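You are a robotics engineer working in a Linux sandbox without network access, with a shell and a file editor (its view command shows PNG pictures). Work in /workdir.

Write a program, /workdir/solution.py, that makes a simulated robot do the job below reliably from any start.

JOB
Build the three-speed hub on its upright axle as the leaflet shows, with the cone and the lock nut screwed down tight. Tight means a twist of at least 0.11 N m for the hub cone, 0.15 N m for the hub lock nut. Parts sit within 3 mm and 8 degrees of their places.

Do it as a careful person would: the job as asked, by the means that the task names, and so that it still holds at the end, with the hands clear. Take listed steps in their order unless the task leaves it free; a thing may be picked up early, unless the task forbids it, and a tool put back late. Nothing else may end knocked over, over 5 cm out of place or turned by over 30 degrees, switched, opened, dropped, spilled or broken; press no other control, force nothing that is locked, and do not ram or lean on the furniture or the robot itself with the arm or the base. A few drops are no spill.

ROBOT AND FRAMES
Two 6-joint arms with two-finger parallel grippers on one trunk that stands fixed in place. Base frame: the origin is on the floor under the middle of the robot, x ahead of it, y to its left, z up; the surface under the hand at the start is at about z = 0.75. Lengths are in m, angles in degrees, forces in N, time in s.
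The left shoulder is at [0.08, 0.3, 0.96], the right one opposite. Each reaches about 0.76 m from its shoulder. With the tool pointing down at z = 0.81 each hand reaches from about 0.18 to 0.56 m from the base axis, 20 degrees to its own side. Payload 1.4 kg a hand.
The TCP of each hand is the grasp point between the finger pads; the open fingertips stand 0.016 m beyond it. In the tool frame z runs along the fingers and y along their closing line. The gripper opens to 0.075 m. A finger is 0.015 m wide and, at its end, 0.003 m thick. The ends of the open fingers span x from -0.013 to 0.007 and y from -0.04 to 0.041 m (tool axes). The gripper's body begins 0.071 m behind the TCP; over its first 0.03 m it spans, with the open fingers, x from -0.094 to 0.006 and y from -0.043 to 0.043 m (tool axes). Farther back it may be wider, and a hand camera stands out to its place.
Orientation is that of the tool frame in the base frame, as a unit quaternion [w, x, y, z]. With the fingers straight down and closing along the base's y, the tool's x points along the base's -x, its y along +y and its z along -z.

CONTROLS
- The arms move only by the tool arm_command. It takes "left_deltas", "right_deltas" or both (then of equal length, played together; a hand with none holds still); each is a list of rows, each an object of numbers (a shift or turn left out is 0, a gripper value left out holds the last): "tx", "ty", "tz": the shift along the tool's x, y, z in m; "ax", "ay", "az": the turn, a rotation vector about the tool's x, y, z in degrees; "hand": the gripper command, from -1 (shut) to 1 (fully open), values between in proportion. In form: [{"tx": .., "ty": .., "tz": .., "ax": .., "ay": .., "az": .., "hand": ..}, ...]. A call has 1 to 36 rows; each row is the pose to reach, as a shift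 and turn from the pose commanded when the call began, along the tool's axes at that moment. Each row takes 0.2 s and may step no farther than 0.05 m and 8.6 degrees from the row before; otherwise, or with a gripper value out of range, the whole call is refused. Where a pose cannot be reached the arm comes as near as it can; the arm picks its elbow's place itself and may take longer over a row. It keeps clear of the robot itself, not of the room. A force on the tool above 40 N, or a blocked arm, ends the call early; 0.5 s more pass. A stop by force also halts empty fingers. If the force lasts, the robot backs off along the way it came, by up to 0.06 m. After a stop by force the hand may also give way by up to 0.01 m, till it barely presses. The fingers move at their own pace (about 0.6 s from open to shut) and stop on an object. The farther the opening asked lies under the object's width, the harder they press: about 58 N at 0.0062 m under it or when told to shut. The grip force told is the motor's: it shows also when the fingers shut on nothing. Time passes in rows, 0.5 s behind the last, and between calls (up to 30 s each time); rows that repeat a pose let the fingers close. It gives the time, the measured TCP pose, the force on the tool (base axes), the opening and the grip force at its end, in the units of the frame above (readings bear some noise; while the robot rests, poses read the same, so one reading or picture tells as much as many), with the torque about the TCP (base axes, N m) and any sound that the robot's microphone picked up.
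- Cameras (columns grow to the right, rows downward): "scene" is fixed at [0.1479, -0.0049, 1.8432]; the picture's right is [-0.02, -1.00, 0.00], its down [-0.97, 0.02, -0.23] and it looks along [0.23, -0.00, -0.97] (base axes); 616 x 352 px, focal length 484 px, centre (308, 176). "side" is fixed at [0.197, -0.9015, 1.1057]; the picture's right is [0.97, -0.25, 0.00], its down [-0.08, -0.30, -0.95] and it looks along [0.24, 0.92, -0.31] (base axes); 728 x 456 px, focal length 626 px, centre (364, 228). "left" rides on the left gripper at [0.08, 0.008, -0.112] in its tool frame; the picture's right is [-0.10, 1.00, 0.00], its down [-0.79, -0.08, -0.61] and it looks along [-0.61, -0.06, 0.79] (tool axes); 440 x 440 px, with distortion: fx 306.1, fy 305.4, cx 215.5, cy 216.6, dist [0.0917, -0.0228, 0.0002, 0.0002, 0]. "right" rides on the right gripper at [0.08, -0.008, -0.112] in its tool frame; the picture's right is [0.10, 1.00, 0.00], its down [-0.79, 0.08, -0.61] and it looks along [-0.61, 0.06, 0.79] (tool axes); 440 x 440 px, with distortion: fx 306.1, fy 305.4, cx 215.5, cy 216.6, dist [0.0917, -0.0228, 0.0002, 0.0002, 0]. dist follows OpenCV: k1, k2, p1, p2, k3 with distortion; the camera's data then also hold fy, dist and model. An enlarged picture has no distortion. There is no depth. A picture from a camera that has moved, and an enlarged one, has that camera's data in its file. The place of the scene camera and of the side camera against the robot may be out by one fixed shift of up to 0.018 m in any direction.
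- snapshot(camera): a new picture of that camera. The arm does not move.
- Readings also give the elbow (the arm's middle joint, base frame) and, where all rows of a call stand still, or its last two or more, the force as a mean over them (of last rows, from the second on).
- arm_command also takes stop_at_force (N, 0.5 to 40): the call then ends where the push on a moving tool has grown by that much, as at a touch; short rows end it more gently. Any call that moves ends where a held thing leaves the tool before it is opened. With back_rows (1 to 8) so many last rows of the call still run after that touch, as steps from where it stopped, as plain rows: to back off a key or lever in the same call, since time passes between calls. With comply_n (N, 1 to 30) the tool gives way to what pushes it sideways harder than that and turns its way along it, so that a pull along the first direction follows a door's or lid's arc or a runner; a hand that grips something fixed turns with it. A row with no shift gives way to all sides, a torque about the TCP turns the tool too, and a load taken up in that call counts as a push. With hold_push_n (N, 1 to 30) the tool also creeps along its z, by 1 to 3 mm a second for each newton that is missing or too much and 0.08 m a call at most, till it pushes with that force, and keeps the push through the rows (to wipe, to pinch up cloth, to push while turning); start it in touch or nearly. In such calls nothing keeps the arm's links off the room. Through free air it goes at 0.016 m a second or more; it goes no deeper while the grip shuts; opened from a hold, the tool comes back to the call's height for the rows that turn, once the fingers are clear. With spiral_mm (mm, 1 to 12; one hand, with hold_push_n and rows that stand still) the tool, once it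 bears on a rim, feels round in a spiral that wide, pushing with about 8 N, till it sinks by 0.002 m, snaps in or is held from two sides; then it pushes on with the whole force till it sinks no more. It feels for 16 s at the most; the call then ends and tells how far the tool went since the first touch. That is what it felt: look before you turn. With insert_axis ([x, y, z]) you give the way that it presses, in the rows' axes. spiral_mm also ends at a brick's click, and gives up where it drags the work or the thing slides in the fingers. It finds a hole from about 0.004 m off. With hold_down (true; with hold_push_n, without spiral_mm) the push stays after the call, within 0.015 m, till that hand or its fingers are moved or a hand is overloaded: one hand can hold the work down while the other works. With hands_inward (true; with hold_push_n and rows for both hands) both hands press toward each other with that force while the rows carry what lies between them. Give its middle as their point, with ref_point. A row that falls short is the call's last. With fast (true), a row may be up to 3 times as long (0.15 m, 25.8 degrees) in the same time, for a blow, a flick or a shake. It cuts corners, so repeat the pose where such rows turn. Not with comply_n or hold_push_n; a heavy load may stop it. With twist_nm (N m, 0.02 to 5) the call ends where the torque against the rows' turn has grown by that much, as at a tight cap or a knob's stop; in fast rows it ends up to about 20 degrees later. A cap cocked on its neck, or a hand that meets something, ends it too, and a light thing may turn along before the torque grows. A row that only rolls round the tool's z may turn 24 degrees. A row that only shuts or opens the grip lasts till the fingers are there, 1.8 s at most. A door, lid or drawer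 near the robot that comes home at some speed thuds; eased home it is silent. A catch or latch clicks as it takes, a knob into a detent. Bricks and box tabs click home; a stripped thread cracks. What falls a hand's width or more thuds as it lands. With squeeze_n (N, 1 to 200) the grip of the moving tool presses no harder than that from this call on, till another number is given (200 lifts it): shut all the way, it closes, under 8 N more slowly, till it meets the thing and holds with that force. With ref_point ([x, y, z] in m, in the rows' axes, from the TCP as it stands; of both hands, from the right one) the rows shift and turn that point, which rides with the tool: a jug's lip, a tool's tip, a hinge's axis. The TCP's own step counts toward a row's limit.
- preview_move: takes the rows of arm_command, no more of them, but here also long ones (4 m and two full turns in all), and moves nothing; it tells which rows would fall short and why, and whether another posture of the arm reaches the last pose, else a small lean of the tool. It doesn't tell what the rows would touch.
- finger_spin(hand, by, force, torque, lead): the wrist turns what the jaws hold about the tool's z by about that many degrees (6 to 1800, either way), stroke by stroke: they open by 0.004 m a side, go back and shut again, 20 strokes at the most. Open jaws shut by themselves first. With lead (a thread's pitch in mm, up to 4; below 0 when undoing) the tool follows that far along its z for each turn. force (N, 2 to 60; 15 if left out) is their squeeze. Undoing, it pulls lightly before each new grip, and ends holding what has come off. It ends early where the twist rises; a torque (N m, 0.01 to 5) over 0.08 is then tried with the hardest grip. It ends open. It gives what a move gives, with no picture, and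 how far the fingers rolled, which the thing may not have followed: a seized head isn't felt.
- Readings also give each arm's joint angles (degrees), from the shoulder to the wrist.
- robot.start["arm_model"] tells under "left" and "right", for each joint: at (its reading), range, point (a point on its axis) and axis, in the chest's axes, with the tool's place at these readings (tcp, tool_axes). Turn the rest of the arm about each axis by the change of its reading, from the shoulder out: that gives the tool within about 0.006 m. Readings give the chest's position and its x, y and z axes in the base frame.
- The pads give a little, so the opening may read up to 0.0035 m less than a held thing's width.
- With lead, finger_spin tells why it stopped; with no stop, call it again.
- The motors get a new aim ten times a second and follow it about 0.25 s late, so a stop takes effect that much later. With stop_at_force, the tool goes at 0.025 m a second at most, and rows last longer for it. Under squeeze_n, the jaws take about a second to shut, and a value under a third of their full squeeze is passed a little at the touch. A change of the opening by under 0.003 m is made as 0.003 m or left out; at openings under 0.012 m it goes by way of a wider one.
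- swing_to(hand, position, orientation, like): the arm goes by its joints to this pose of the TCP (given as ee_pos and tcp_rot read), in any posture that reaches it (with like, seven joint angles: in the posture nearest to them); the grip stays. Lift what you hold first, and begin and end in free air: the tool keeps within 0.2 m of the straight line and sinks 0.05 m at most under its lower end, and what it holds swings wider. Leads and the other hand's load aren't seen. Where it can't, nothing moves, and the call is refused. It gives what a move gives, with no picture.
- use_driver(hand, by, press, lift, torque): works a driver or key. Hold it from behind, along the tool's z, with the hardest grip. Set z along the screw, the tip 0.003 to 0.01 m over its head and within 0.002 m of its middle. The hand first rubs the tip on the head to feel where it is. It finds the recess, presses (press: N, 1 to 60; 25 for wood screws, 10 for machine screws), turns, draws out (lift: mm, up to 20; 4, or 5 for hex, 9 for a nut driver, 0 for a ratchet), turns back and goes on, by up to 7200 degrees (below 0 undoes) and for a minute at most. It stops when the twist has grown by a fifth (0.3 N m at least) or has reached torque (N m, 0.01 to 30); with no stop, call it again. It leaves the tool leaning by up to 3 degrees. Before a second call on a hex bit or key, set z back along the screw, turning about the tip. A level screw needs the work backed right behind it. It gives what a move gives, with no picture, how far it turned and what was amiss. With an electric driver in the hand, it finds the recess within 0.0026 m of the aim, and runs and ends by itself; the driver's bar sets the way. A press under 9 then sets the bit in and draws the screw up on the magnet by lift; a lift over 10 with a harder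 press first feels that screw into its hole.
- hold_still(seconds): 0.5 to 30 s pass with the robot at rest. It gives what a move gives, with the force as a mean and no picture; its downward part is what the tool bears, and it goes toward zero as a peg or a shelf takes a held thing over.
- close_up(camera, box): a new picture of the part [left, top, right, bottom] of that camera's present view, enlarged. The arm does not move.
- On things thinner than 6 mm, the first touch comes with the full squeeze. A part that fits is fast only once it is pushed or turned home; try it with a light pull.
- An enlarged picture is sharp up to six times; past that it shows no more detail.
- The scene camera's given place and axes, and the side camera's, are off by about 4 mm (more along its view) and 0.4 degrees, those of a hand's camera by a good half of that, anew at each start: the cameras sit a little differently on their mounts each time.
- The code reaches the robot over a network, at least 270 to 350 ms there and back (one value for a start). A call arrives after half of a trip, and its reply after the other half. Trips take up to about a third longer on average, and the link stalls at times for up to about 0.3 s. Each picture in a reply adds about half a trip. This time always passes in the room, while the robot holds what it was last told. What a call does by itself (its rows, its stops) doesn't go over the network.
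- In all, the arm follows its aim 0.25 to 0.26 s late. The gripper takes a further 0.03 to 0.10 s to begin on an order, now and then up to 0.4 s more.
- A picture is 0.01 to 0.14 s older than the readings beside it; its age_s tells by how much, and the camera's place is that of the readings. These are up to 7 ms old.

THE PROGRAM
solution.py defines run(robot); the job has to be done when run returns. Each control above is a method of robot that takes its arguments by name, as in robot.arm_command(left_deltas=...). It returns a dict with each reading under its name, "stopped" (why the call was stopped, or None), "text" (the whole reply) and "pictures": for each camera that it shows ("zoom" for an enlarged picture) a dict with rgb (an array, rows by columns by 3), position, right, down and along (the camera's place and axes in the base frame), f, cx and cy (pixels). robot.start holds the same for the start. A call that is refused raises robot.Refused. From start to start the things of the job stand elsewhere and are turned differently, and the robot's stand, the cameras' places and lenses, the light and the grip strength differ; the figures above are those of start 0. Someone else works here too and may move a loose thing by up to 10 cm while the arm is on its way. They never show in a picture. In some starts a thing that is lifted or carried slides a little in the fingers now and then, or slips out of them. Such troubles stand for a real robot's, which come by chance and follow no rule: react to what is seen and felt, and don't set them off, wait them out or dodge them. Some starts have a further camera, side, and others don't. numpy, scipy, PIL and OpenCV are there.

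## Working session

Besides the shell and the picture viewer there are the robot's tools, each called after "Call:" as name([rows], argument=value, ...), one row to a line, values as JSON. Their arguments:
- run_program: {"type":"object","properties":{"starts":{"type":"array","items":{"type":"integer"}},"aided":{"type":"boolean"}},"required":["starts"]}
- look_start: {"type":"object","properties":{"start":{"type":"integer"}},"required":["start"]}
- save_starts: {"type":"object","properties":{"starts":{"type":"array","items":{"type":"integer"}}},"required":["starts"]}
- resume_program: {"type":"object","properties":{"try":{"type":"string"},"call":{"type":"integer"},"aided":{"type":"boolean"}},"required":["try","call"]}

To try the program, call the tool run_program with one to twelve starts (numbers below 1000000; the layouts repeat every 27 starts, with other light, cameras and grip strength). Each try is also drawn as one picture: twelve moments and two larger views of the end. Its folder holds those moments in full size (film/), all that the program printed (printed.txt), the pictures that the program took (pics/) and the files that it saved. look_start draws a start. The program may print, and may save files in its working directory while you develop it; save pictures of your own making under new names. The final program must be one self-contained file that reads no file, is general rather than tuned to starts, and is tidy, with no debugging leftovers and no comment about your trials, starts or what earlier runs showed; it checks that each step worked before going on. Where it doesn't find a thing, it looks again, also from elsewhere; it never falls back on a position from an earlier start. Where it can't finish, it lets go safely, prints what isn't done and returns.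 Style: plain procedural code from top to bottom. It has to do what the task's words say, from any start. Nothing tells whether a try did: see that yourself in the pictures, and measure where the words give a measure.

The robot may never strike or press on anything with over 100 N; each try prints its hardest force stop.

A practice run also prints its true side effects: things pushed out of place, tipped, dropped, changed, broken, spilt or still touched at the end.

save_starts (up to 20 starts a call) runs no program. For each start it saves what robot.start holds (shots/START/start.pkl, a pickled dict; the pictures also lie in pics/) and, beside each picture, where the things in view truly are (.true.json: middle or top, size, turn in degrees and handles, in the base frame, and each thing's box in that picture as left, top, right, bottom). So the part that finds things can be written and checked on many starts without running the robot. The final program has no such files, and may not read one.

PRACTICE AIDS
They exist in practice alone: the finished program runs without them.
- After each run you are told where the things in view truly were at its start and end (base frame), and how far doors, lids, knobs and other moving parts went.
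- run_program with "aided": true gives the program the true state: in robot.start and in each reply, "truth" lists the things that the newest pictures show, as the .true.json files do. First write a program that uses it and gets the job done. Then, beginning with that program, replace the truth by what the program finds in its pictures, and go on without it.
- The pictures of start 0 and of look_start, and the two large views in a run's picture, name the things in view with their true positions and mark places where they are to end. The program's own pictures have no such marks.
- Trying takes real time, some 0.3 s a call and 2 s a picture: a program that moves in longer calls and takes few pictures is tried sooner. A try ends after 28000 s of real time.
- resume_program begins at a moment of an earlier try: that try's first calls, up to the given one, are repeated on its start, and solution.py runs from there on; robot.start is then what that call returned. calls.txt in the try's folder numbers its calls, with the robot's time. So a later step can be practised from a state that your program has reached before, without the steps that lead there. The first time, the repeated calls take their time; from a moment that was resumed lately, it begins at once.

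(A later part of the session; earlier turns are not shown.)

```bash
cd /workdir; cat x22.py; cat src/k_main.py
```

```text
class Done(BaseException): pass
def run(robot):
    global fit_part, follow, rescue
    cv2.setNumThreads(1)
    robot=Tap(robot); NOTE['robot']=robot; t0=time.time()
    rng=np.random.default_rng(int(robot.start['pictures']['left']['rgb'].sum())+1)
    real_follow,S=follow,dict(left=None,n=0)
    job = SimpleNamespace(arms=[make_arm(robot, side) for side in ("right", "left")], parts=[], stand=None, sightings=[],
                          tried=[], fixed_points=np.zeros((0, 3)), table=np.zeros((2, 2)), leaflet=(), walls=walls())
    def drop(arm,poses):
        part=arm.held; part.pose=held_pose(arm); arm.held=None; S['left']=None
        real_follow(arm,(poses+[poses[-1]]*3)[:3],min(arm.width+8,WIDEST))
        print('DROPPED',part.kind.name,(part.pose[:3,3]-job.stand[:3,3]).round(1),'call',robot.n)
        raise Lost(part,'was dropped')
    def my_follow(arm,poses,opening=None,**o):
        if S['left'] is None or arm.held is None or opening is not None: return real_follow(arm,poses,opening,**o)
        k=S['left']
        if k>=len(poses):
            S['left']-=len(poses); return real_follow(arm,poses,opening,**o)
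        if k: real_follow(arm,poses[:k],**o)
        if arm.held is None: return False
        drop(arm,poses[k:])
    def my_fit(job,part,way):
        S['left']=None; take(job,part,way); arm=way.arm
        print('HELD',part.kind.name,S['n'],'call',robot.n,[{k:v for k,v in t.items() if k in('tilt','size')} for t in getattr(robot,'truth',[]) if NAMES.get(t['name']) is part.kind])
        if S['n']: raise Done()
        S['n']=1; S['left']=int(rng.integers(3,14))
        travel(job,arm,pose((0,90*arm.outward,0))@over_seat(job,part.kind,way.yaw,way.grip,165)@inverse(arm.grip))
        drop(arm,[arm.aim])
    fit_part,follow,rescue=my_fit,my_follow,lambda job: False
    try:
        survey(job); checkpoint(job,'0'); gone=[]
        for kind in [GEAR_RING,GEAR_RING,BALL_RING,GEAR_RING,SHELL,GEAR_RING]:
            if robot.t>1000 or kind.name in gone: continue
            S['n']=0
            try: build(job,kind); print('GAVE UP',kind.name); gone.append(kind.name)
            except Done: print('RECOVERED',kind.name)
            S['left']=None; clear_hands(job)
    except Exception: print(traceback.format_exc()[-1200:])
    print('calls',robot.n,'wall',round(time.time()-t0),'in calls',round(robot.wall),'cpu',round(time.process_time()))
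# ---------------------------------------------------------------- the steps of the job

def seat_held_part(job, arm, gates):
    """Lowers the held part onto the hub and lets it go there."""
    part = arm.held
    bring_home(job, arm, gates)
    let_go(arm)
    part.fitted = True
    if part.kind.name not in TWISTS:
        part.pose = upright(seat_of(job, part), SEATS[part.kind.name], part.pose)


def fit_part(job, part, way):
    """Takes a part from the table to its seat."""
    kind, arm, watcher = part.kind, way.arm, other_arm(job, way.arm)
    note("WAY", kind.name, arm.side, way.pitch, way.grip, way.gap, way.yaw, way.cost)
    base, seat, yaw = free_pins(job, kind)[0], None, way.yaw
    if base is not None:
        watch(job, watcher)
        look_at_hub(job, watcher, base, 0, 10)
        turn = base_turn(job, kind, yaw, way.grip)[0]
        if abs(turn) > 12 and kind is PLATE:
            raise Trouble("the planet carrier has turned")
        if abs(turn) > 6 and kind is not PLATE:
            turn_on_axle(job, base, turn)
        turn, seat = base_turn(job, kind, yaw, way.grip)
        yaw -= turn
    part.base, part.seat, part.way = base, seat, SimpleNamespace(arm=arm, pitch=way.pitch, low=yaw, high=yaw)
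    take(job, part, way)
    short = pose(-12 * toward(yaw) * (kind in (PLANET, PAWL)))
    travel(job, arm, short @ over_seat(job, kind, yaw, way.grip, GATES[kind.name][0][0] + 12) @ inverse(arm.grip))
    watch(job, watcher)
    look_in_hand(job, arm)
    seat_held_part(job, arm, GATES[kind.name])


def move_away(job, part):
    """Takes a part from a tight place to a free spot of the table. Tells whether there was a way."""
    pick = choose_rescue(job, part) if job.tried.count("rescue") < 4 else None
    if pick:
        note("RESCUE", part.kind.name, pick.arm.side, pick.pitch, pick.grip, pick.gap, pick.lowest)
        job.tried.append("rescue")
        take(job, part, pick)
        set_aside(job, pick.arm)
        park(job, pick.arm)
    return pick is not None


def rescue(job):
    """Moves a part away from the stand that the growing hub would shut in. Tells whether it has moved one."""
    stuck = [part for part in job.parts if not part.fitted and hemmed_in(job, part)]
    if any(move_away(job, part) for part in stuck):
        return True
    if stuck and "second look" not in job.tried:
        job.tried.append("second look")
        raise Lost(stuck[0], "lies too near the stand")
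    return False


def set_upright(job, part):
    """Stands a tipped part up, or first moves it to where there is room for that."""
    if part.kind.proper is SHELL:
        tilt_up(job, part)
    elif way := choose_turnover(job, part):
        stand_up(job, part, way)
    elif not move_away(job, part):
        raise Lost(part, "lies where no hand can stand it up")


def fetch(job, kind):
    """Brings a part of this kind to the hub or, if no hand can do that well in one go, to a better place on the table."""
    if kind in missing(job) and not lying(job, kind) and job.tried.count("search") < 2:
        job.tried.append("search")
        search(job)
    if tipped := [part for part in job.parts if part.kind.proper]:
        return set_upright(job, tipped[0])
    if rescue(job):
        return
    wanted = ORDER.count(kind) - len(fitted(job, kind))
    parts, berths = sorted(lying(job, kind), key=lambda part: -part.score)[:wanted], {}
    if not parts:
        raise Trouble(f"no {kind.name} is to be seen")
    if any(distance_to(TRUNK[0], part.pose[None, :3, 3]) < 90 for part in parts):
        for arm in job.arms:
            park(job, arm)
    for gap in (FINGER_GAP, 2.5, 1.5):
        ways = [(way, part) for part in parts if (way := choose_way(job, part, part.pose, berths, gap))]
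        way, nearest = min(ways, key=lambda option: option[0].cost, default=(None, None))
        cost = np.inf if way is None else way.cost - 2 * job.tried.count("relay")
        for part in parts if cost > awkward(kind) else ():
            if relay := choose_relay(job, part, berths, gap, cost - 2.5):
                note("RELAY", kind.name, relay.arm.side, relay.pitch, relay.grip, gap, relay.at[:2, 3], cost)
                job.tried += ["relay", relay.spot]
                take(job, part, relay)
                put_down(job, relay.arm, relay.at)
                return park(job, relay.arm)
        if way is not None:
            return fit_part(job, nearest, way)
    raise Lost(parts[0], "lies where no hand can take it")


def find_on_hub(job, part):
    """Measures with both cameras how high a part sits on its axle or pin. Tells whether it is there at all."""
    arms = sorted(job.arms, key=at_post)
    for arm in arms:
        watch(job, arm)
    if part.kind in (PLANET, PAWL):
        look_at_hub(job, arms[-1], part.base, 0, 25)
    if max(look_at_hub(job, arm, part, rise, twist) for arm, rise, twist in zip(arms[::-1], (9, 3), (25, 5))) > 0.5:
        return True
    half = (GATES[part.kind.name][0][0] + 2 - SEATS[part.kind.name]) / 2
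    for arm in arms:
        part.pose = upright(seat_of(job, part), SEATS[part.kind.name] + half, part.pose)
        if look_at_hub(job, arm, part, half + 1.5, 0 if part.kind.period < 60 else 15) > 0.5:
            return True
    if part.kind is PAWL:
        part.pose = raised(part.pose, 1.5 - above_seat(part))
        return any(look_at_hub(job, arm, part, 1.5, 180) > 0.5 for arm in arms)
    return part.kind.name in GUIDES and look_for_perch(job, part)


def askew(job, part):
    """Tells whether a part is perched on the hub, or is a pawl that has swung out from between its stops."""
    turn = wrap(heading(part.pose[:, 0]) - heading(seat_of(job, part)[:, 0]))
    return perched(job, part) or part.kind is PAWL and abs(turn) > 12


def reseat(job, part):
    """Takes hold of a part that hangs above its seat and brings it down. One that sits askew or keeps hanging is taken off."""
    kind = part.kind
    if perched(job, part):
        way = choose_lift_off(job, part)
    else:
        way = part.way if kind in (PLANET, PAWL) else choose_swing(job, part, 0)
    arm, yaws = way.arm, wrap(heading(part.pose[:, 0]) + np.array(kind.grips))
    yaw = yaws[np.abs(wrap(yaws - (way.low + way.high) / 2)).argmin()]
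    straddle(job, way, part, yaw)
    grip_on_axle(arm, part, yaw, way.pitch, 200)
    arm.held, arm.grip, part.fitted = part, inverse(arm.bias @ tool_now(arm)) @ part.pose, False
    arm.hold = inverse(arm.grip) if way.pitch <= PITCHES[-1] else hold_of(kind, yaw - heading(part.pose[:, 0]), PITCHES[-1])
    job.tried.append("reseat")
    if askew(job, part) or job.tried.count("reseat") % 3 == 0:
        raise Trouble(f"the {kind.name} has to come off again")
    watch(job, other_arm(job, arm))
    seat_held_part(job, arm, [gate for gate in GATES[kind.name] if gate[0] < held_height(arm) + 3])


def secure(job, part):
    """Checks a part that has been put on the hub, and works it home if need be. Tells whether it is done."""
    if not find_on_hub(job, part):
        raise Lost(part, "is not on the hub")
    threaded = part.kind.name in TWISTS
    if threaded and above_seat(part) < 8:
        screw_down(job, part)
        if find_on_hub(job, part) and above_seat(part) < 1.2:
            return True
        raise Trouble(f"the {part.kind.name} is tight short of its seat")
    if above_seat(part) < 1.6 and not askew(job, part):
        return True
    note("HUNG", part.kind.name, above_seat(part))
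    reseat(job, part)
    return False


def set_aside(job, arm):
    """Lifts the held part clear and sets it down on a free spot of the table."""
    part, hold = arm.held, arm.hold
    rise = AXLE_TIP + 10 if over_hub(job, held_pose(arm)) else 20
    if held_height(arm) < rise:
        ease(arm)
        move(arm, raised(arm.aim, rise - held_height(arm) + 8), step=8)
    for spot in free_spots(job, part):
        at = pose((*spot, TABLE), (0, 0, bearing(arm, spot) - yaw_of(hold))) @ pose((-part.kind.middle, 0, 0))
        if best_grips(job, arm, part, at, pitch_of(hold), [round(yaw_of(hold)) % 360]):
            make_room(job, arm, raised(at, 25) @ hold)
            if plan_route(job, arm, arm.aim, raised(at, 25) @ hold):
                return put_down(job, arm, at)
    raise Trouble(f"there is no room to put the {part.kind.name} down")


def back_off(job, arm):
    """Moves the tool a little way up, outward or back, wherever that gives it more room."""
    solids, points = riding_solids(arm), obstacles(job, arm)
    for shift in ((0, 0, 30), (0, 50 * arm.outward, 10), (-40, 0, 10)):
        start = arm.aim
        gaps = [clearance(job, pose(np.multiply(shift, share)) @ start, solids, points) for share in np.linspace(0, 1, 6)]
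        if reaches(arm, pose(shift) @ start, 1) and min(gaps) > min(gaps[0], 6) - 1.5:
            move(arm, pose(shift) @ start, step=8, settle=0)


def free_hand(job, arm):
    """Empties a hand without dropping anything, and parks it."""
    if arm.held:
        set_aside(job, arm)
    elif arm.opening == 0 and arm.width > 3:
        ease(arm)
        set_fingers(arm, arm.width + 2 * FINGER_GAP)
    if arm.aim[2, 3] < TABLE + AXLE_TIP + 20 and reaches(arm, raised(arm.aim, 25), 1):
        move(arm, raised(arm.aim, 25), step=8, settle=0)
    park(job, arm)


def free_hands(job):
    """Frees both hands, the lower one first; one that is hemmed in backs off and waits for the other."""
    waiting = sorted(job.arms, key=lambda arm: arm.aim[2, 3])
    for _ in range(6):
        arm = waiting.pop(0)
        try:
            free_hand(job, arm)
        except Lost:
            raise
        except Trouble:
            back_off(job, arm)
            waiting.append(arm)
        if not waiting:
            return
    raise Trouble("the hands can't get clear")


def look_again(job, part):
    """Looks for a part that got lost: on the hub if it was lost over it, then on the table round there."""
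    place = middle_of(part)
    if place[2] > TABLE + 25 and over_hub(job, part.pose, 100) and not part.kind.proper:
        seat = seat_of(job, part)
        part.pose, part.fitted = upright(seat, SEATS[part.kind.name], seat), True
        job.parts.append(part)
        if find_on_hub(job, part):
            return
        job.parts.pop()
    search(job, place)
    search(job)


def build(job, kind):
    """Does one step of the leaflet, setting right what goes wrong on the way. Tells whether it got done."""
    before, job.tried = len(fitted(job, kind)), []
    lost, upset = None, False
    for _ in range(14):
        try:
            if upset:
                free_hands(job)
                upset = False
            if lost is not None:
                part, lost = lost, None
                look_again(job, part)
            if len(fitted(job, kind)) == before:
                fetch(job, kind)
            elif secure(job, part := next(part for part in fitted(job, kind) if not part.done)):
                part.done = True
                return True
        except Trouble as trouble:
            print(f"Trouble: {trouble}.")
            upset = True
            if isinstance(trouble, Lost):
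                lost = trouble.part
                job.parts = [part for part in job.parts if part is not lost]
    return False


def survey(job):
    """Learns the arms' errors, and finds the stand, the table's edges, the leaflet and the parts."""
    calibrate(job)
    for arm in job.arms:
        arm.lookouts = lookouts(arm)
    search(job, mapping=True)
    for arm in job.arms:
        arm.post = find_post(job, arm)
    note("MISSING", [kind.name for kind in missing(job)], len(job.parts), "STAND", job.stand[:2, 3])


def clear_hands(job):
    """Leaves both hands empty and parked. A part that can't be carried off is set down where it is."""
    for _ in range(3):
        try:
            return free_hands(job)
        except Exception as trouble:
            print(f"Trouble: {trouble}.")
        for arm in job.arms:
            if arm.held:
                with suppress(Trouble):
                    lower(arm, -3, 10)
                    let_go(arm)


def run(robot):
    cv2.setNumThreads(1)
    job = SimpleNamespace(arms=[make_arm(robot, side) for side in ("right", "left")], parts=[], stand=None, sightings=[],
                          tried=[], fixed_points=np.zeros((0, 3)), table=np.zeros((2, 2)), leaflet=(), walls=walls())
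    steps = list(ORDER)
    try:
        survey(job)
        note("checkpoint", job, 0)
        while steps and build(job, steps[0]):
            steps.pop(0)
            note("checkpoint", job, len(ORDER) - len(steps))
    except Exception as trouble:
        note("Error", __import__("traceback").format_exc()[-1200:])
        print(f"Trouble: {trouble}.")
    clear_hands(job)
    print("Not done: " + ", ".join(kind.name for kind in steps) + "." if steps else "The hub is built and screwed tight.")
```

```bash
cd /workdir; for d in runs/068_*; do echo $d; grep -a "DROPPED\|HELD\|RECOVERED\|GAVE UP\|Trouble\|Traceback" $d/log.txt | sed "s/\[{'size.*'tilt'/tilt/" | grep -v "HELD .* 0 call\|was dropped" | uniq -c | cut -c1-130; done | sed -n '75,330p'
```

```text
      1 HELD gear ring 1 call 140 tilt: 2}]
      1 RECOVERED gear ring
      1 Trouble: the gear ring is not where it lay.
      1 DROPPED gear ring [ -2.8 -93.9 167.7] call 179
      1 HELD gear ring 1 call 282 tilt: 1}]
      1 RECOVERED gear ring
      1 DROPPED brass ball ring [ 34.7 204.8 101. ] call 311
      1 HELD brass ball ring 1 call 330 tilt: 2}]
      1 RECOVERED brass ball ring
      1 DROPPED gear ring [ -4.8 -94.1 165.6] call 371
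      4 Trouble: the tipped gear ring lies otherwise than thought.
      1 HELD gear ring 1 call 545 tilt: 1}]
      1 RECOVERED gear ring
      1 DROPPED hub shell [-29.1  56.  145.8] call 580
     13 Trouble: no hub shell is to be seen.
      1 GAVE UP hub shell
runs/068_start313
      1 DROPPED gear ring [ 25.  -80.5 107.3] call 123
      1 Trouble: the tipped gear ring lies otherwise than thought.
      7 Trouble: the tipped gear ring lies where no hand can stand it up.
      1 GAVE UP gear ring
      1 Trouble: the brass ball ring is not where it lay.
      1 DROPPED brass ball ring [ 15.1 152.5 130.4] call 537
      1 HELD brass ball ring 1 call 553 tilt: 2}]
      1 RECOVERED brass ball ring
      1 DROPPED hub shell [-13.1 -99.5 163.1] call 588
     13 Trouble: no hub shell is to be seen.
      1 GAVE UP hub shell
runs/068_start314
      1 DROPPED gear ring [ -17.  -167.4   70. ] call 122
      1 Trouble: the tipped gear ring slipped out of the fingers.
      1 HELD gear ring 1 call 442 tilt: 1}]
      1 RECOVERED gear ring
      1 DROPPED gear ring [ -3.4 -91.6 166.8] call 473
      1 HELD gear ring 1 call 644 tilt: 1}]
      1 RECOVERED gear ring
      1 DROPPED brass ball ring [ 18.9 152.9  97.1] call 676
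     13 Trouble: no brass ball ring is to be seen.
      1 GAVE UP brass ball ring
runs/068_start315
      1 DROPPED gear ring [ -3.1  92.1 167. ] call 130
      1 HELD gear ring 1 call 166 tilt: 2}]
      1 RECOVERED gear ring
      1 DROPPED gear ring [-31.9  36.6 124.2] call 201
      2 Trouble: the tipped gear ring lies otherwise than thought.
      1 HELD gear ring 1 call 287 tilt: 1}]
      1 RECOVERED gear ring
      1 DROPPED brass ball ring [ -3.9 131.7 135.8] call 321
     13 Trouble: no brass ball ring is to be seen.
      1 GAVE UP brass ball ring
      1 DROPPED gear ring [-94.9 -41.7  55.1] call 548
      1 HELD gear ring 1 call 643 tilt: 1}]
      1 RECOVERED gear ring
runs/068_start316
      1 DROPPED gear ring [-16.  -97.4 148.9] call 117
      1 Trouble: the tipped gear ring is not where it lay.
      1 HELD gear ring 1 call 303 tilt: 2}]
      1 RECOVERED gear ring
      1 DROPPED gear ring [-57.  105.6  84.8] call 339
      1 HELD gear ring 1 call 396 tilt: 1}]
      1 RECOVERED gear ring
      1 DROPPED brass ball ring [  5.9 201.4 111. ] call 439
      1 Trouble: the brass ball ring is not where it lay.
      1 HELD brass ball ring 1 call 468 tilt: 5}]
      1 RECOVERED brass ball ring
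      1 DROPPED gear ring [-50.2 105.8  90.8] call 497
      1 HELD gear ring 1 call 561 tilt: 1}]
      1 RECOVERED gear ring
      1 DROPPED hub shell [-11.  -96.6 143.5] call 591
      1 Trouble: the tipped hub shell lies where no hand can stand it up.
      1 Trouble: no hub shell is to be seen.
      1 Trouble: the tipped hub shell lies where no hand can stand it up.
     10 Trouble: no hub shell is to be seen.
      1 GAVE UP hub shell
runs/068_start317
      1 DROPPED gear ring [-101.5    7.3   69.5] call 131
      1 HELD gear ring 1 call 151 tilt: 2}]
      1 RECOVERED gear ring
      1 DROPPED gear ring [ -2.8  91.9 165.7] call 186
      1 Trouble: the tipped gear ring slipped out of the fingers.
      1 HELD gear ring 1 call 275 tilt: 1}]
      1 RECOVERED gear ring
      1 DROPPED brass ball ring [ -3.6  93.6 160.8] call 306
      1 HELD brass ball ring 1 call 339 tilt: 2}]
      1 RECOVERED brass ball ring
      1 DROPPED gear ring [-47.  -25.  110.1] call 383
      1 HELD gear ring 1 call 473 tilt: 1}]
      1 RECOVERED gear ring
      1 DROPPED hub shell [  59.7 -214.8   97.4] call 509
      1 HELD hub shell 1 call 630 tilt: 2}]
      1 RECOVERED hub shell
runs/068_start318
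      1 DROPPED gear ring [ -5.8 -93.7 161.6] call 137
      1 HELD gear ring 1 call 215 tilt: 2}]
      1 RECOVERED gear ring
      1 DROPPED gear ring [ -5.1  90.4 166.8] call 255
      1 HELD gear ring 1 call 300 tilt: 2}]
      1 RECOVERED gear ring
      1 DROPPED brass ball ring [ 33.8 369.8  38.6] call 333
      1 HELD brass ball ring 1 call 361 tilt: 2}]
      1 RECOVERED brass ball ring
      1 DROPPED gear ring [ -79.8 -108.5  187.4] call 400
      1 HELD gear ring 1 call 458 tilt: 2}]
      1 RECOVERED gear ring
      1 DROPPED hub shell [  25.8 -141.3  124.6] call 493
      1 HELD hub shell 1 call 556 tilt: 2}]
      1 RECOVERED hub shell
      1 DROPPED gear ring [ -79.6 -109.6  185.3] call 589
      1 HELD gear ring 1 call 779 tilt: 2}]
      1 RECOVERED gear ring
runs/068_start319
      1 Trouble: the gear ring is not where it lay.
      1 DROPPED gear ring [ 112.4 -220.    69.2] call 143
      1 HELD gear ring 1 call 195 tilt: 2}]
      1 RECOVERED gear ring
      1 DROPPED gear ring [ -5.3  91.9 167.6] call 226
      1 HELD gear ring 1 call 327 tilt: 2}]
      1 RECOVERED gear ring
      1 DROPPED brass ball ring [ -3.1  91.2 166. ] call 365
      1 HELD brass ball ring 1 call 397 tilt: 2}]
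      1 RECOVERED brass ball ring
      1 DROPPED gear ring [ -6.5  92.8 167.7] call 431
      1 Trouble: the tipped gear ring lies otherwise than thought.
      1 HELD gear ring 1 call 645 tilt: 2}]
      1 RECOVERED gear ring
```

```bash
cd /workdir; cp -r src src_068; for d in runs/068_*; do grep -a -m1 "HELD\|TURNOVER" $d/log.txt | cut -c1-100; done; python3 fin.py /workdir/solution.py; wc solution.py; python3 -m pyflakes solution.py 2>&1 | head; grep -n "note(\|open(\|imwrite\|truth\|pickle\|traceback" solution.py | head; sed -n 1,140p solution.py
```

```text
HELD gear ring 0 call 130 [{'size': [0.049, 0.049, 0.042], 'tilt': 2}]
HELD gear ring 0 call 127 [{'size': [0.049, 0.049, 0.042], 'tilt': 2}]
HELD gear ring 0 call 131 [{'size': [0.049, 0.049, 0.042], 'tilt': 2}]
HELD gear ring 0 call 123 [{'size': [0.049, 0.049, 0.042], 'tilt': 2}]
HELD gear ring 0 call 117 [{'size': [0.049, 0.049, 0.042], 'tilt': 2}]
HELD gear ring 0 call 120 [{'size': [0.049, 0.049, 0.042], 'tilt': 2}]
HELD gear ring 0 call 119 [{'size': [0.049, 0.049, 0.042], 'tilt': 2}]
HELD gear ring 0 call 127 [{'size': [0.049, 0.049, 0.042], 'tilt': 2}]
HELD gear ring 0 call 114 [{'size': [0.049, 0.049, 0.042], 'tilt': 2}]
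HELD gear ring 0 call 128 [{'size': [0.049, 0.049, 0.042], 'tilt': 2}]
HELD gear ring 0 call 135 [{'size': [0.049, 0.049, 0.042], 'tilt': 1}]
HELD gear ring 0 call 140 [{'size': [0.049, 0.049, 0.042], 'tilt': 2}]
2674 lines; longest 130 False
  2673  17669 133772 solution.py
python3.13: No module named pyflakes
"""Builds the three-speed hub on its axle with two arms.

The arms first learn their own errors from the stand and search the table with their hand cameras. Then each part is
picked up, lined up over its seat under both cameras, lowered and checked; the cone and the lock nut are screwed down
until they withstand the twist.
"""
from contextlib import suppress
from functools import cache
from itertools import product
from types import SimpleNamespace

import cv2
import numpy as np
from scipy import ndimage
from scipy.spatial import ConvexHull
from scipy.spatial.transform import Rotation


class Trouble(Exception):
    """A step did not work out."""


class Lost(Trouble):
    """A part is no longer where it was thought to be."""

    def __init__(self, part, how):
        super().__init__(f"the {part.kind.name} {how}")
        self.part = part


# ---------------------------------------------------------------- poses (4 x 4, millimetres and degrees)

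UP = np.array([0.0, 0.0, 1.0])


def pose(shift=(0, 0, 0), turn=(0, 0, 0)):
    T = np.eye(4)
    T[:3, :3] = cv2.Rodrigues(np.radians(np.asarray(turn, float)))[0]
    T[:3, 3] = shift
    return T


def spin(angle):
    return pose(turn=(0, 0, angle))


def raised(T, height):
    return pose((0, 0, height)) @ T


def inverse(T):
    out = np.eye(4)
    out[:3, :3] = T[:3, :3].T
    out[:3, 3] = -T[:3, :3].T @ T[:3, 3]
    return out


def apply(T, points):
    return np.asarray(points, float) @ T[:3, :3].T + T[:3, 3]


def turn_of(T):
    return Rotation.from_matrix(T[:3, :3]).as_rotvec(degrees=True)


def nudged(T, change):
    """T shifted by change[:3] and turned by change[3:6] about its own origin, both in the outer axes."""
    out = pose(turn=change[3:6]) @ T
    out[:3, 3] = T[:3, 3] + change[:3]
    return out


def difference(A, B):
    """The change that nudges B into A."""
    return np.r_[A[:3, 3] - B[:3, 3], turn_of(A @ inverse(B))]


def unit(v):
    return v / np.maximum(np.linalg.norm(v, axis=-1, keepdims=True), 1e-9)


def heading(v):
    return np.degrees(np.arctan2(v[1], v[0]))


def toward(angle):
    return np.array([np.cos(np.radians(angle)), np.sin(np.radians(angle)), 0.0])


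def wrap(angle, period=360.0):
    return (angle + period / 2) % period - period / 2


def yaw_of(T):
    """The heading of a frame whose y axis is level."""
    return wrap(heading(T[:3, 1]) - 90)


def lean_of(T):
    return np.degrees(np.arccos(np.clip(T[2, 2], -1, 1)))


# ---------------------------------------------------------------- shapes: stacks of extruded outlines

def circle(radius, at=(0, 0), corners=64):
    angle = np.arange(corners) * 2 * np.pi / corners
    return np.c_[np.cos(angle), np.sin(angle)] * radius + at[:2]


def oblong(half_x, half_y, at=(0, 0)):
    return np.array([(1, 1), (-1, 1), (-1, -1), (1, -1)]) * (half_x, half_y) + np.asarray(at[:2], float)


def toothed(count, profile):
    """An outline that repeats a profile of (share of one pitch, radius) count times."""
    return np.array([toward((k + share) * 360 / count)[:2] * radius for k in range(count) for share, radius in profile])


def slab(low, high, outline, *holes, edges="tbs"):
    """An extruded outline with holes. edges names those that show: top, bottom, sides. All of a shape's slabs share a frame."""
    loops = [circle(loop) if np.isscalar(loop) else np.asarray(loop, float) for loop in (outline,) + holes]
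    middle = (loops[0].max(0) + loops[0].min(0)) / 2
    reach = np.linalg.norm(loops[0] - middle, axis=1).max() + 0.3
    solid = np.zeros((int(reach * 20) + 1,) * 2, np.uint8)
    cv2.fillPoly(solid, [np.round((loop - middle + reach) * 10).astype(np.int32) for loop in loops], 1)
    solid = cv2.erode(solid, np.ones((5, 5)), borderValue=0)
    return dict(low=low, high=high, loops=loops, edges=edges, middle=middle, reach=reach, solid=solid, frame=np.eye(4))


def along_loop(loop, spacing):
    """Evenly spaced points on a closed outline, with their directions."""
    side = np.roll(loop, -1, 0) - loop
    run = np.r_[0, np.cumsum(np.linalg.norm(side, axis=1))]
    count = max(8, int(run[-1] / spacing))
    at = (np.arange(count) + 0.5) * run[-1] / count
    k = np.searchsorted(run, at) - 1
    return loop[k] + unit(side[k]) * (at - run[k])[:, None], unit(side[k])


def studs(shape):
```

```bash
cd /workdir; cat fin.py; grep -n "#" solution.py | cut -c1-170 | head -120
```

```text
import glob,re,ast,sys
src='\n\n'.join(open(f).read().strip('\n')+'\n' for f in sorted(glob.glob('/workdir/src/*.py')))
src=re.sub(r'^ *note\(.*\n','',src,flags=re.M)
src=re.sub(r'\n{4,}','\n\n\n',src)
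out=sys.argv[1] if len(sys.argv)>1 else '/workdir/final.py'
open(out,'w').write(src)
tree=ast.parse(src)
loads=[n.id for n in ast.walk(tree) if isinstance(n,ast.Name) and isinstance(n.ctx,ast.Load)]
attrs={n.attr for n in ast.walk(tree) if isinstance(n,ast.Attribute) and isinstance(n.ctx,ast.Load)}
for n in tree.body:
    names=[n.name] if isinstance(n,(ast.FunctionDef,ast.ClassDef)) else [t.id for x in n.targets for t in ast.walk(x) if isinstance(t,ast.Name)] if isinstance(n,ast.Assign) else [a.asname or a.name for a in n.names] if isinstance(n,(ast.Import,ast.ImportFrom)) else []
    for k in names:
        if k not in loads and k!='run': print('unused global',k)
    if isinstance(n,ast.FunctionDef):
        L={m.id for m in ast.walk(n) if isinstance(m,ast.Name) and isinstance(m.ctx,ast.Load)}
        S={m.id for m in ast.walk(n) if isinstance(m,ast.Name) and isinstance(m.ctx,ast.Store)}|{a.arg for m in ast.walk(n) if isinstance(m,ast.arguments) for a in m.args}
        for k in S-L-{'_'}: print('unused local',k,'in',n.name)
for n in ast.walk(tree):
    if isinstance(n,ast.Call) and getattr(n.func,'id','')=='SimpleNamespace':
        for k in n.keywords:
            if k.arg and k.arg not in attrs: print('unused field',k.arg)
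print(len(src.split('\n')),'lines; longest',max(map(len,src.split('\n'))), 'note' in loads)
31:# ---------------------------------------------------------------- poses (4 x 4, millimetres and degrees)
103:# ---------------------------------------------------------------- shapes: stacks of extruded outlines
195:# ---------------------------------------------------------------- convex solids
225:# ---------------------------------------------------------------- the stand and the parts (origin: middle of the underside)
341:# ---------------------------------------------------------------- pictures
553:# ---------------------------------------------------------------- the arms
557:# An arm's flaws: six joint offsets, two sag factors, its base's shift and tilt, its hand's shift and turn.
560:SAG = np.array([(0, 1.6, 1.5, 0, 0, 0), (0, 0, 0, 4.4, 4.4, 0)]) / 1000  # degrees per mm of lever: arm, wrist
759:# ---------------------------------------------------------------- the hand cameras
793:# ---------------------------------------------------------------- keeping clear of things
797:FINGER_STEPS = [(16, -7, 2.8), (-12, -24, 7.5), (-40, -42, 19), (-62, -94, 26), (-71, -94, 26)]  # z, front x, thickness
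798:WRIST_MOTOR = convex(box((-150, -60), (-70, 70), (-196, -136)))  # comes low where the fingers lean back toward the robot
926:# ---------------------------------------------------------------- learning the arms' errors from the fingers and the stand
1033:# ---------------------------------------------------------------- telling parts from the wood
1036:# For each colour: its tint against the wood, and the least and the most that it stands out.
1039:# The gear ring's wall may mirror the wood, so that only its top stands out.
1179:# ---------------------------------------------------------------- searching the table
1372:# ---------------------------------------------------------------- choosing how to hold a part
1376:OVER_BASE = 5.4  # the height at which the fingertips pass over the stand's base plate
1377:FLAT_HEIGHT = TABLE + 43  # of a tool that holds the wall of the shell as it lies on its side
1378:CROSSING = 150.0  # how far a hand may reach into the other's half
1380:# The least and the best lean of the hand, where it takes more than usual to keep it off the axle.
1384:# For each kind: the heights of its underside at which it has to be lined up, each with the millimetres allowed.
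1390:# For each kind: the height of its underside when it is home.
1394:# Parts that fit closely round another part.
1396:# The twists in N m at which screwing stops: well above tight, well below what harms the thread.
1398:# Parts that go onto pins: the kind that carries the pins, and the seats in its frame.
1757:# ---------------------------------------------------------------- taking a part and letting it go
2051:# ---------------------------------------------------------------- lining a part up, with the other hand's camera watching
2270:# ---------------------------------------------------------------- turning things about the axle
2382:# ---------------------------------------------------------------- the steps of the job
```

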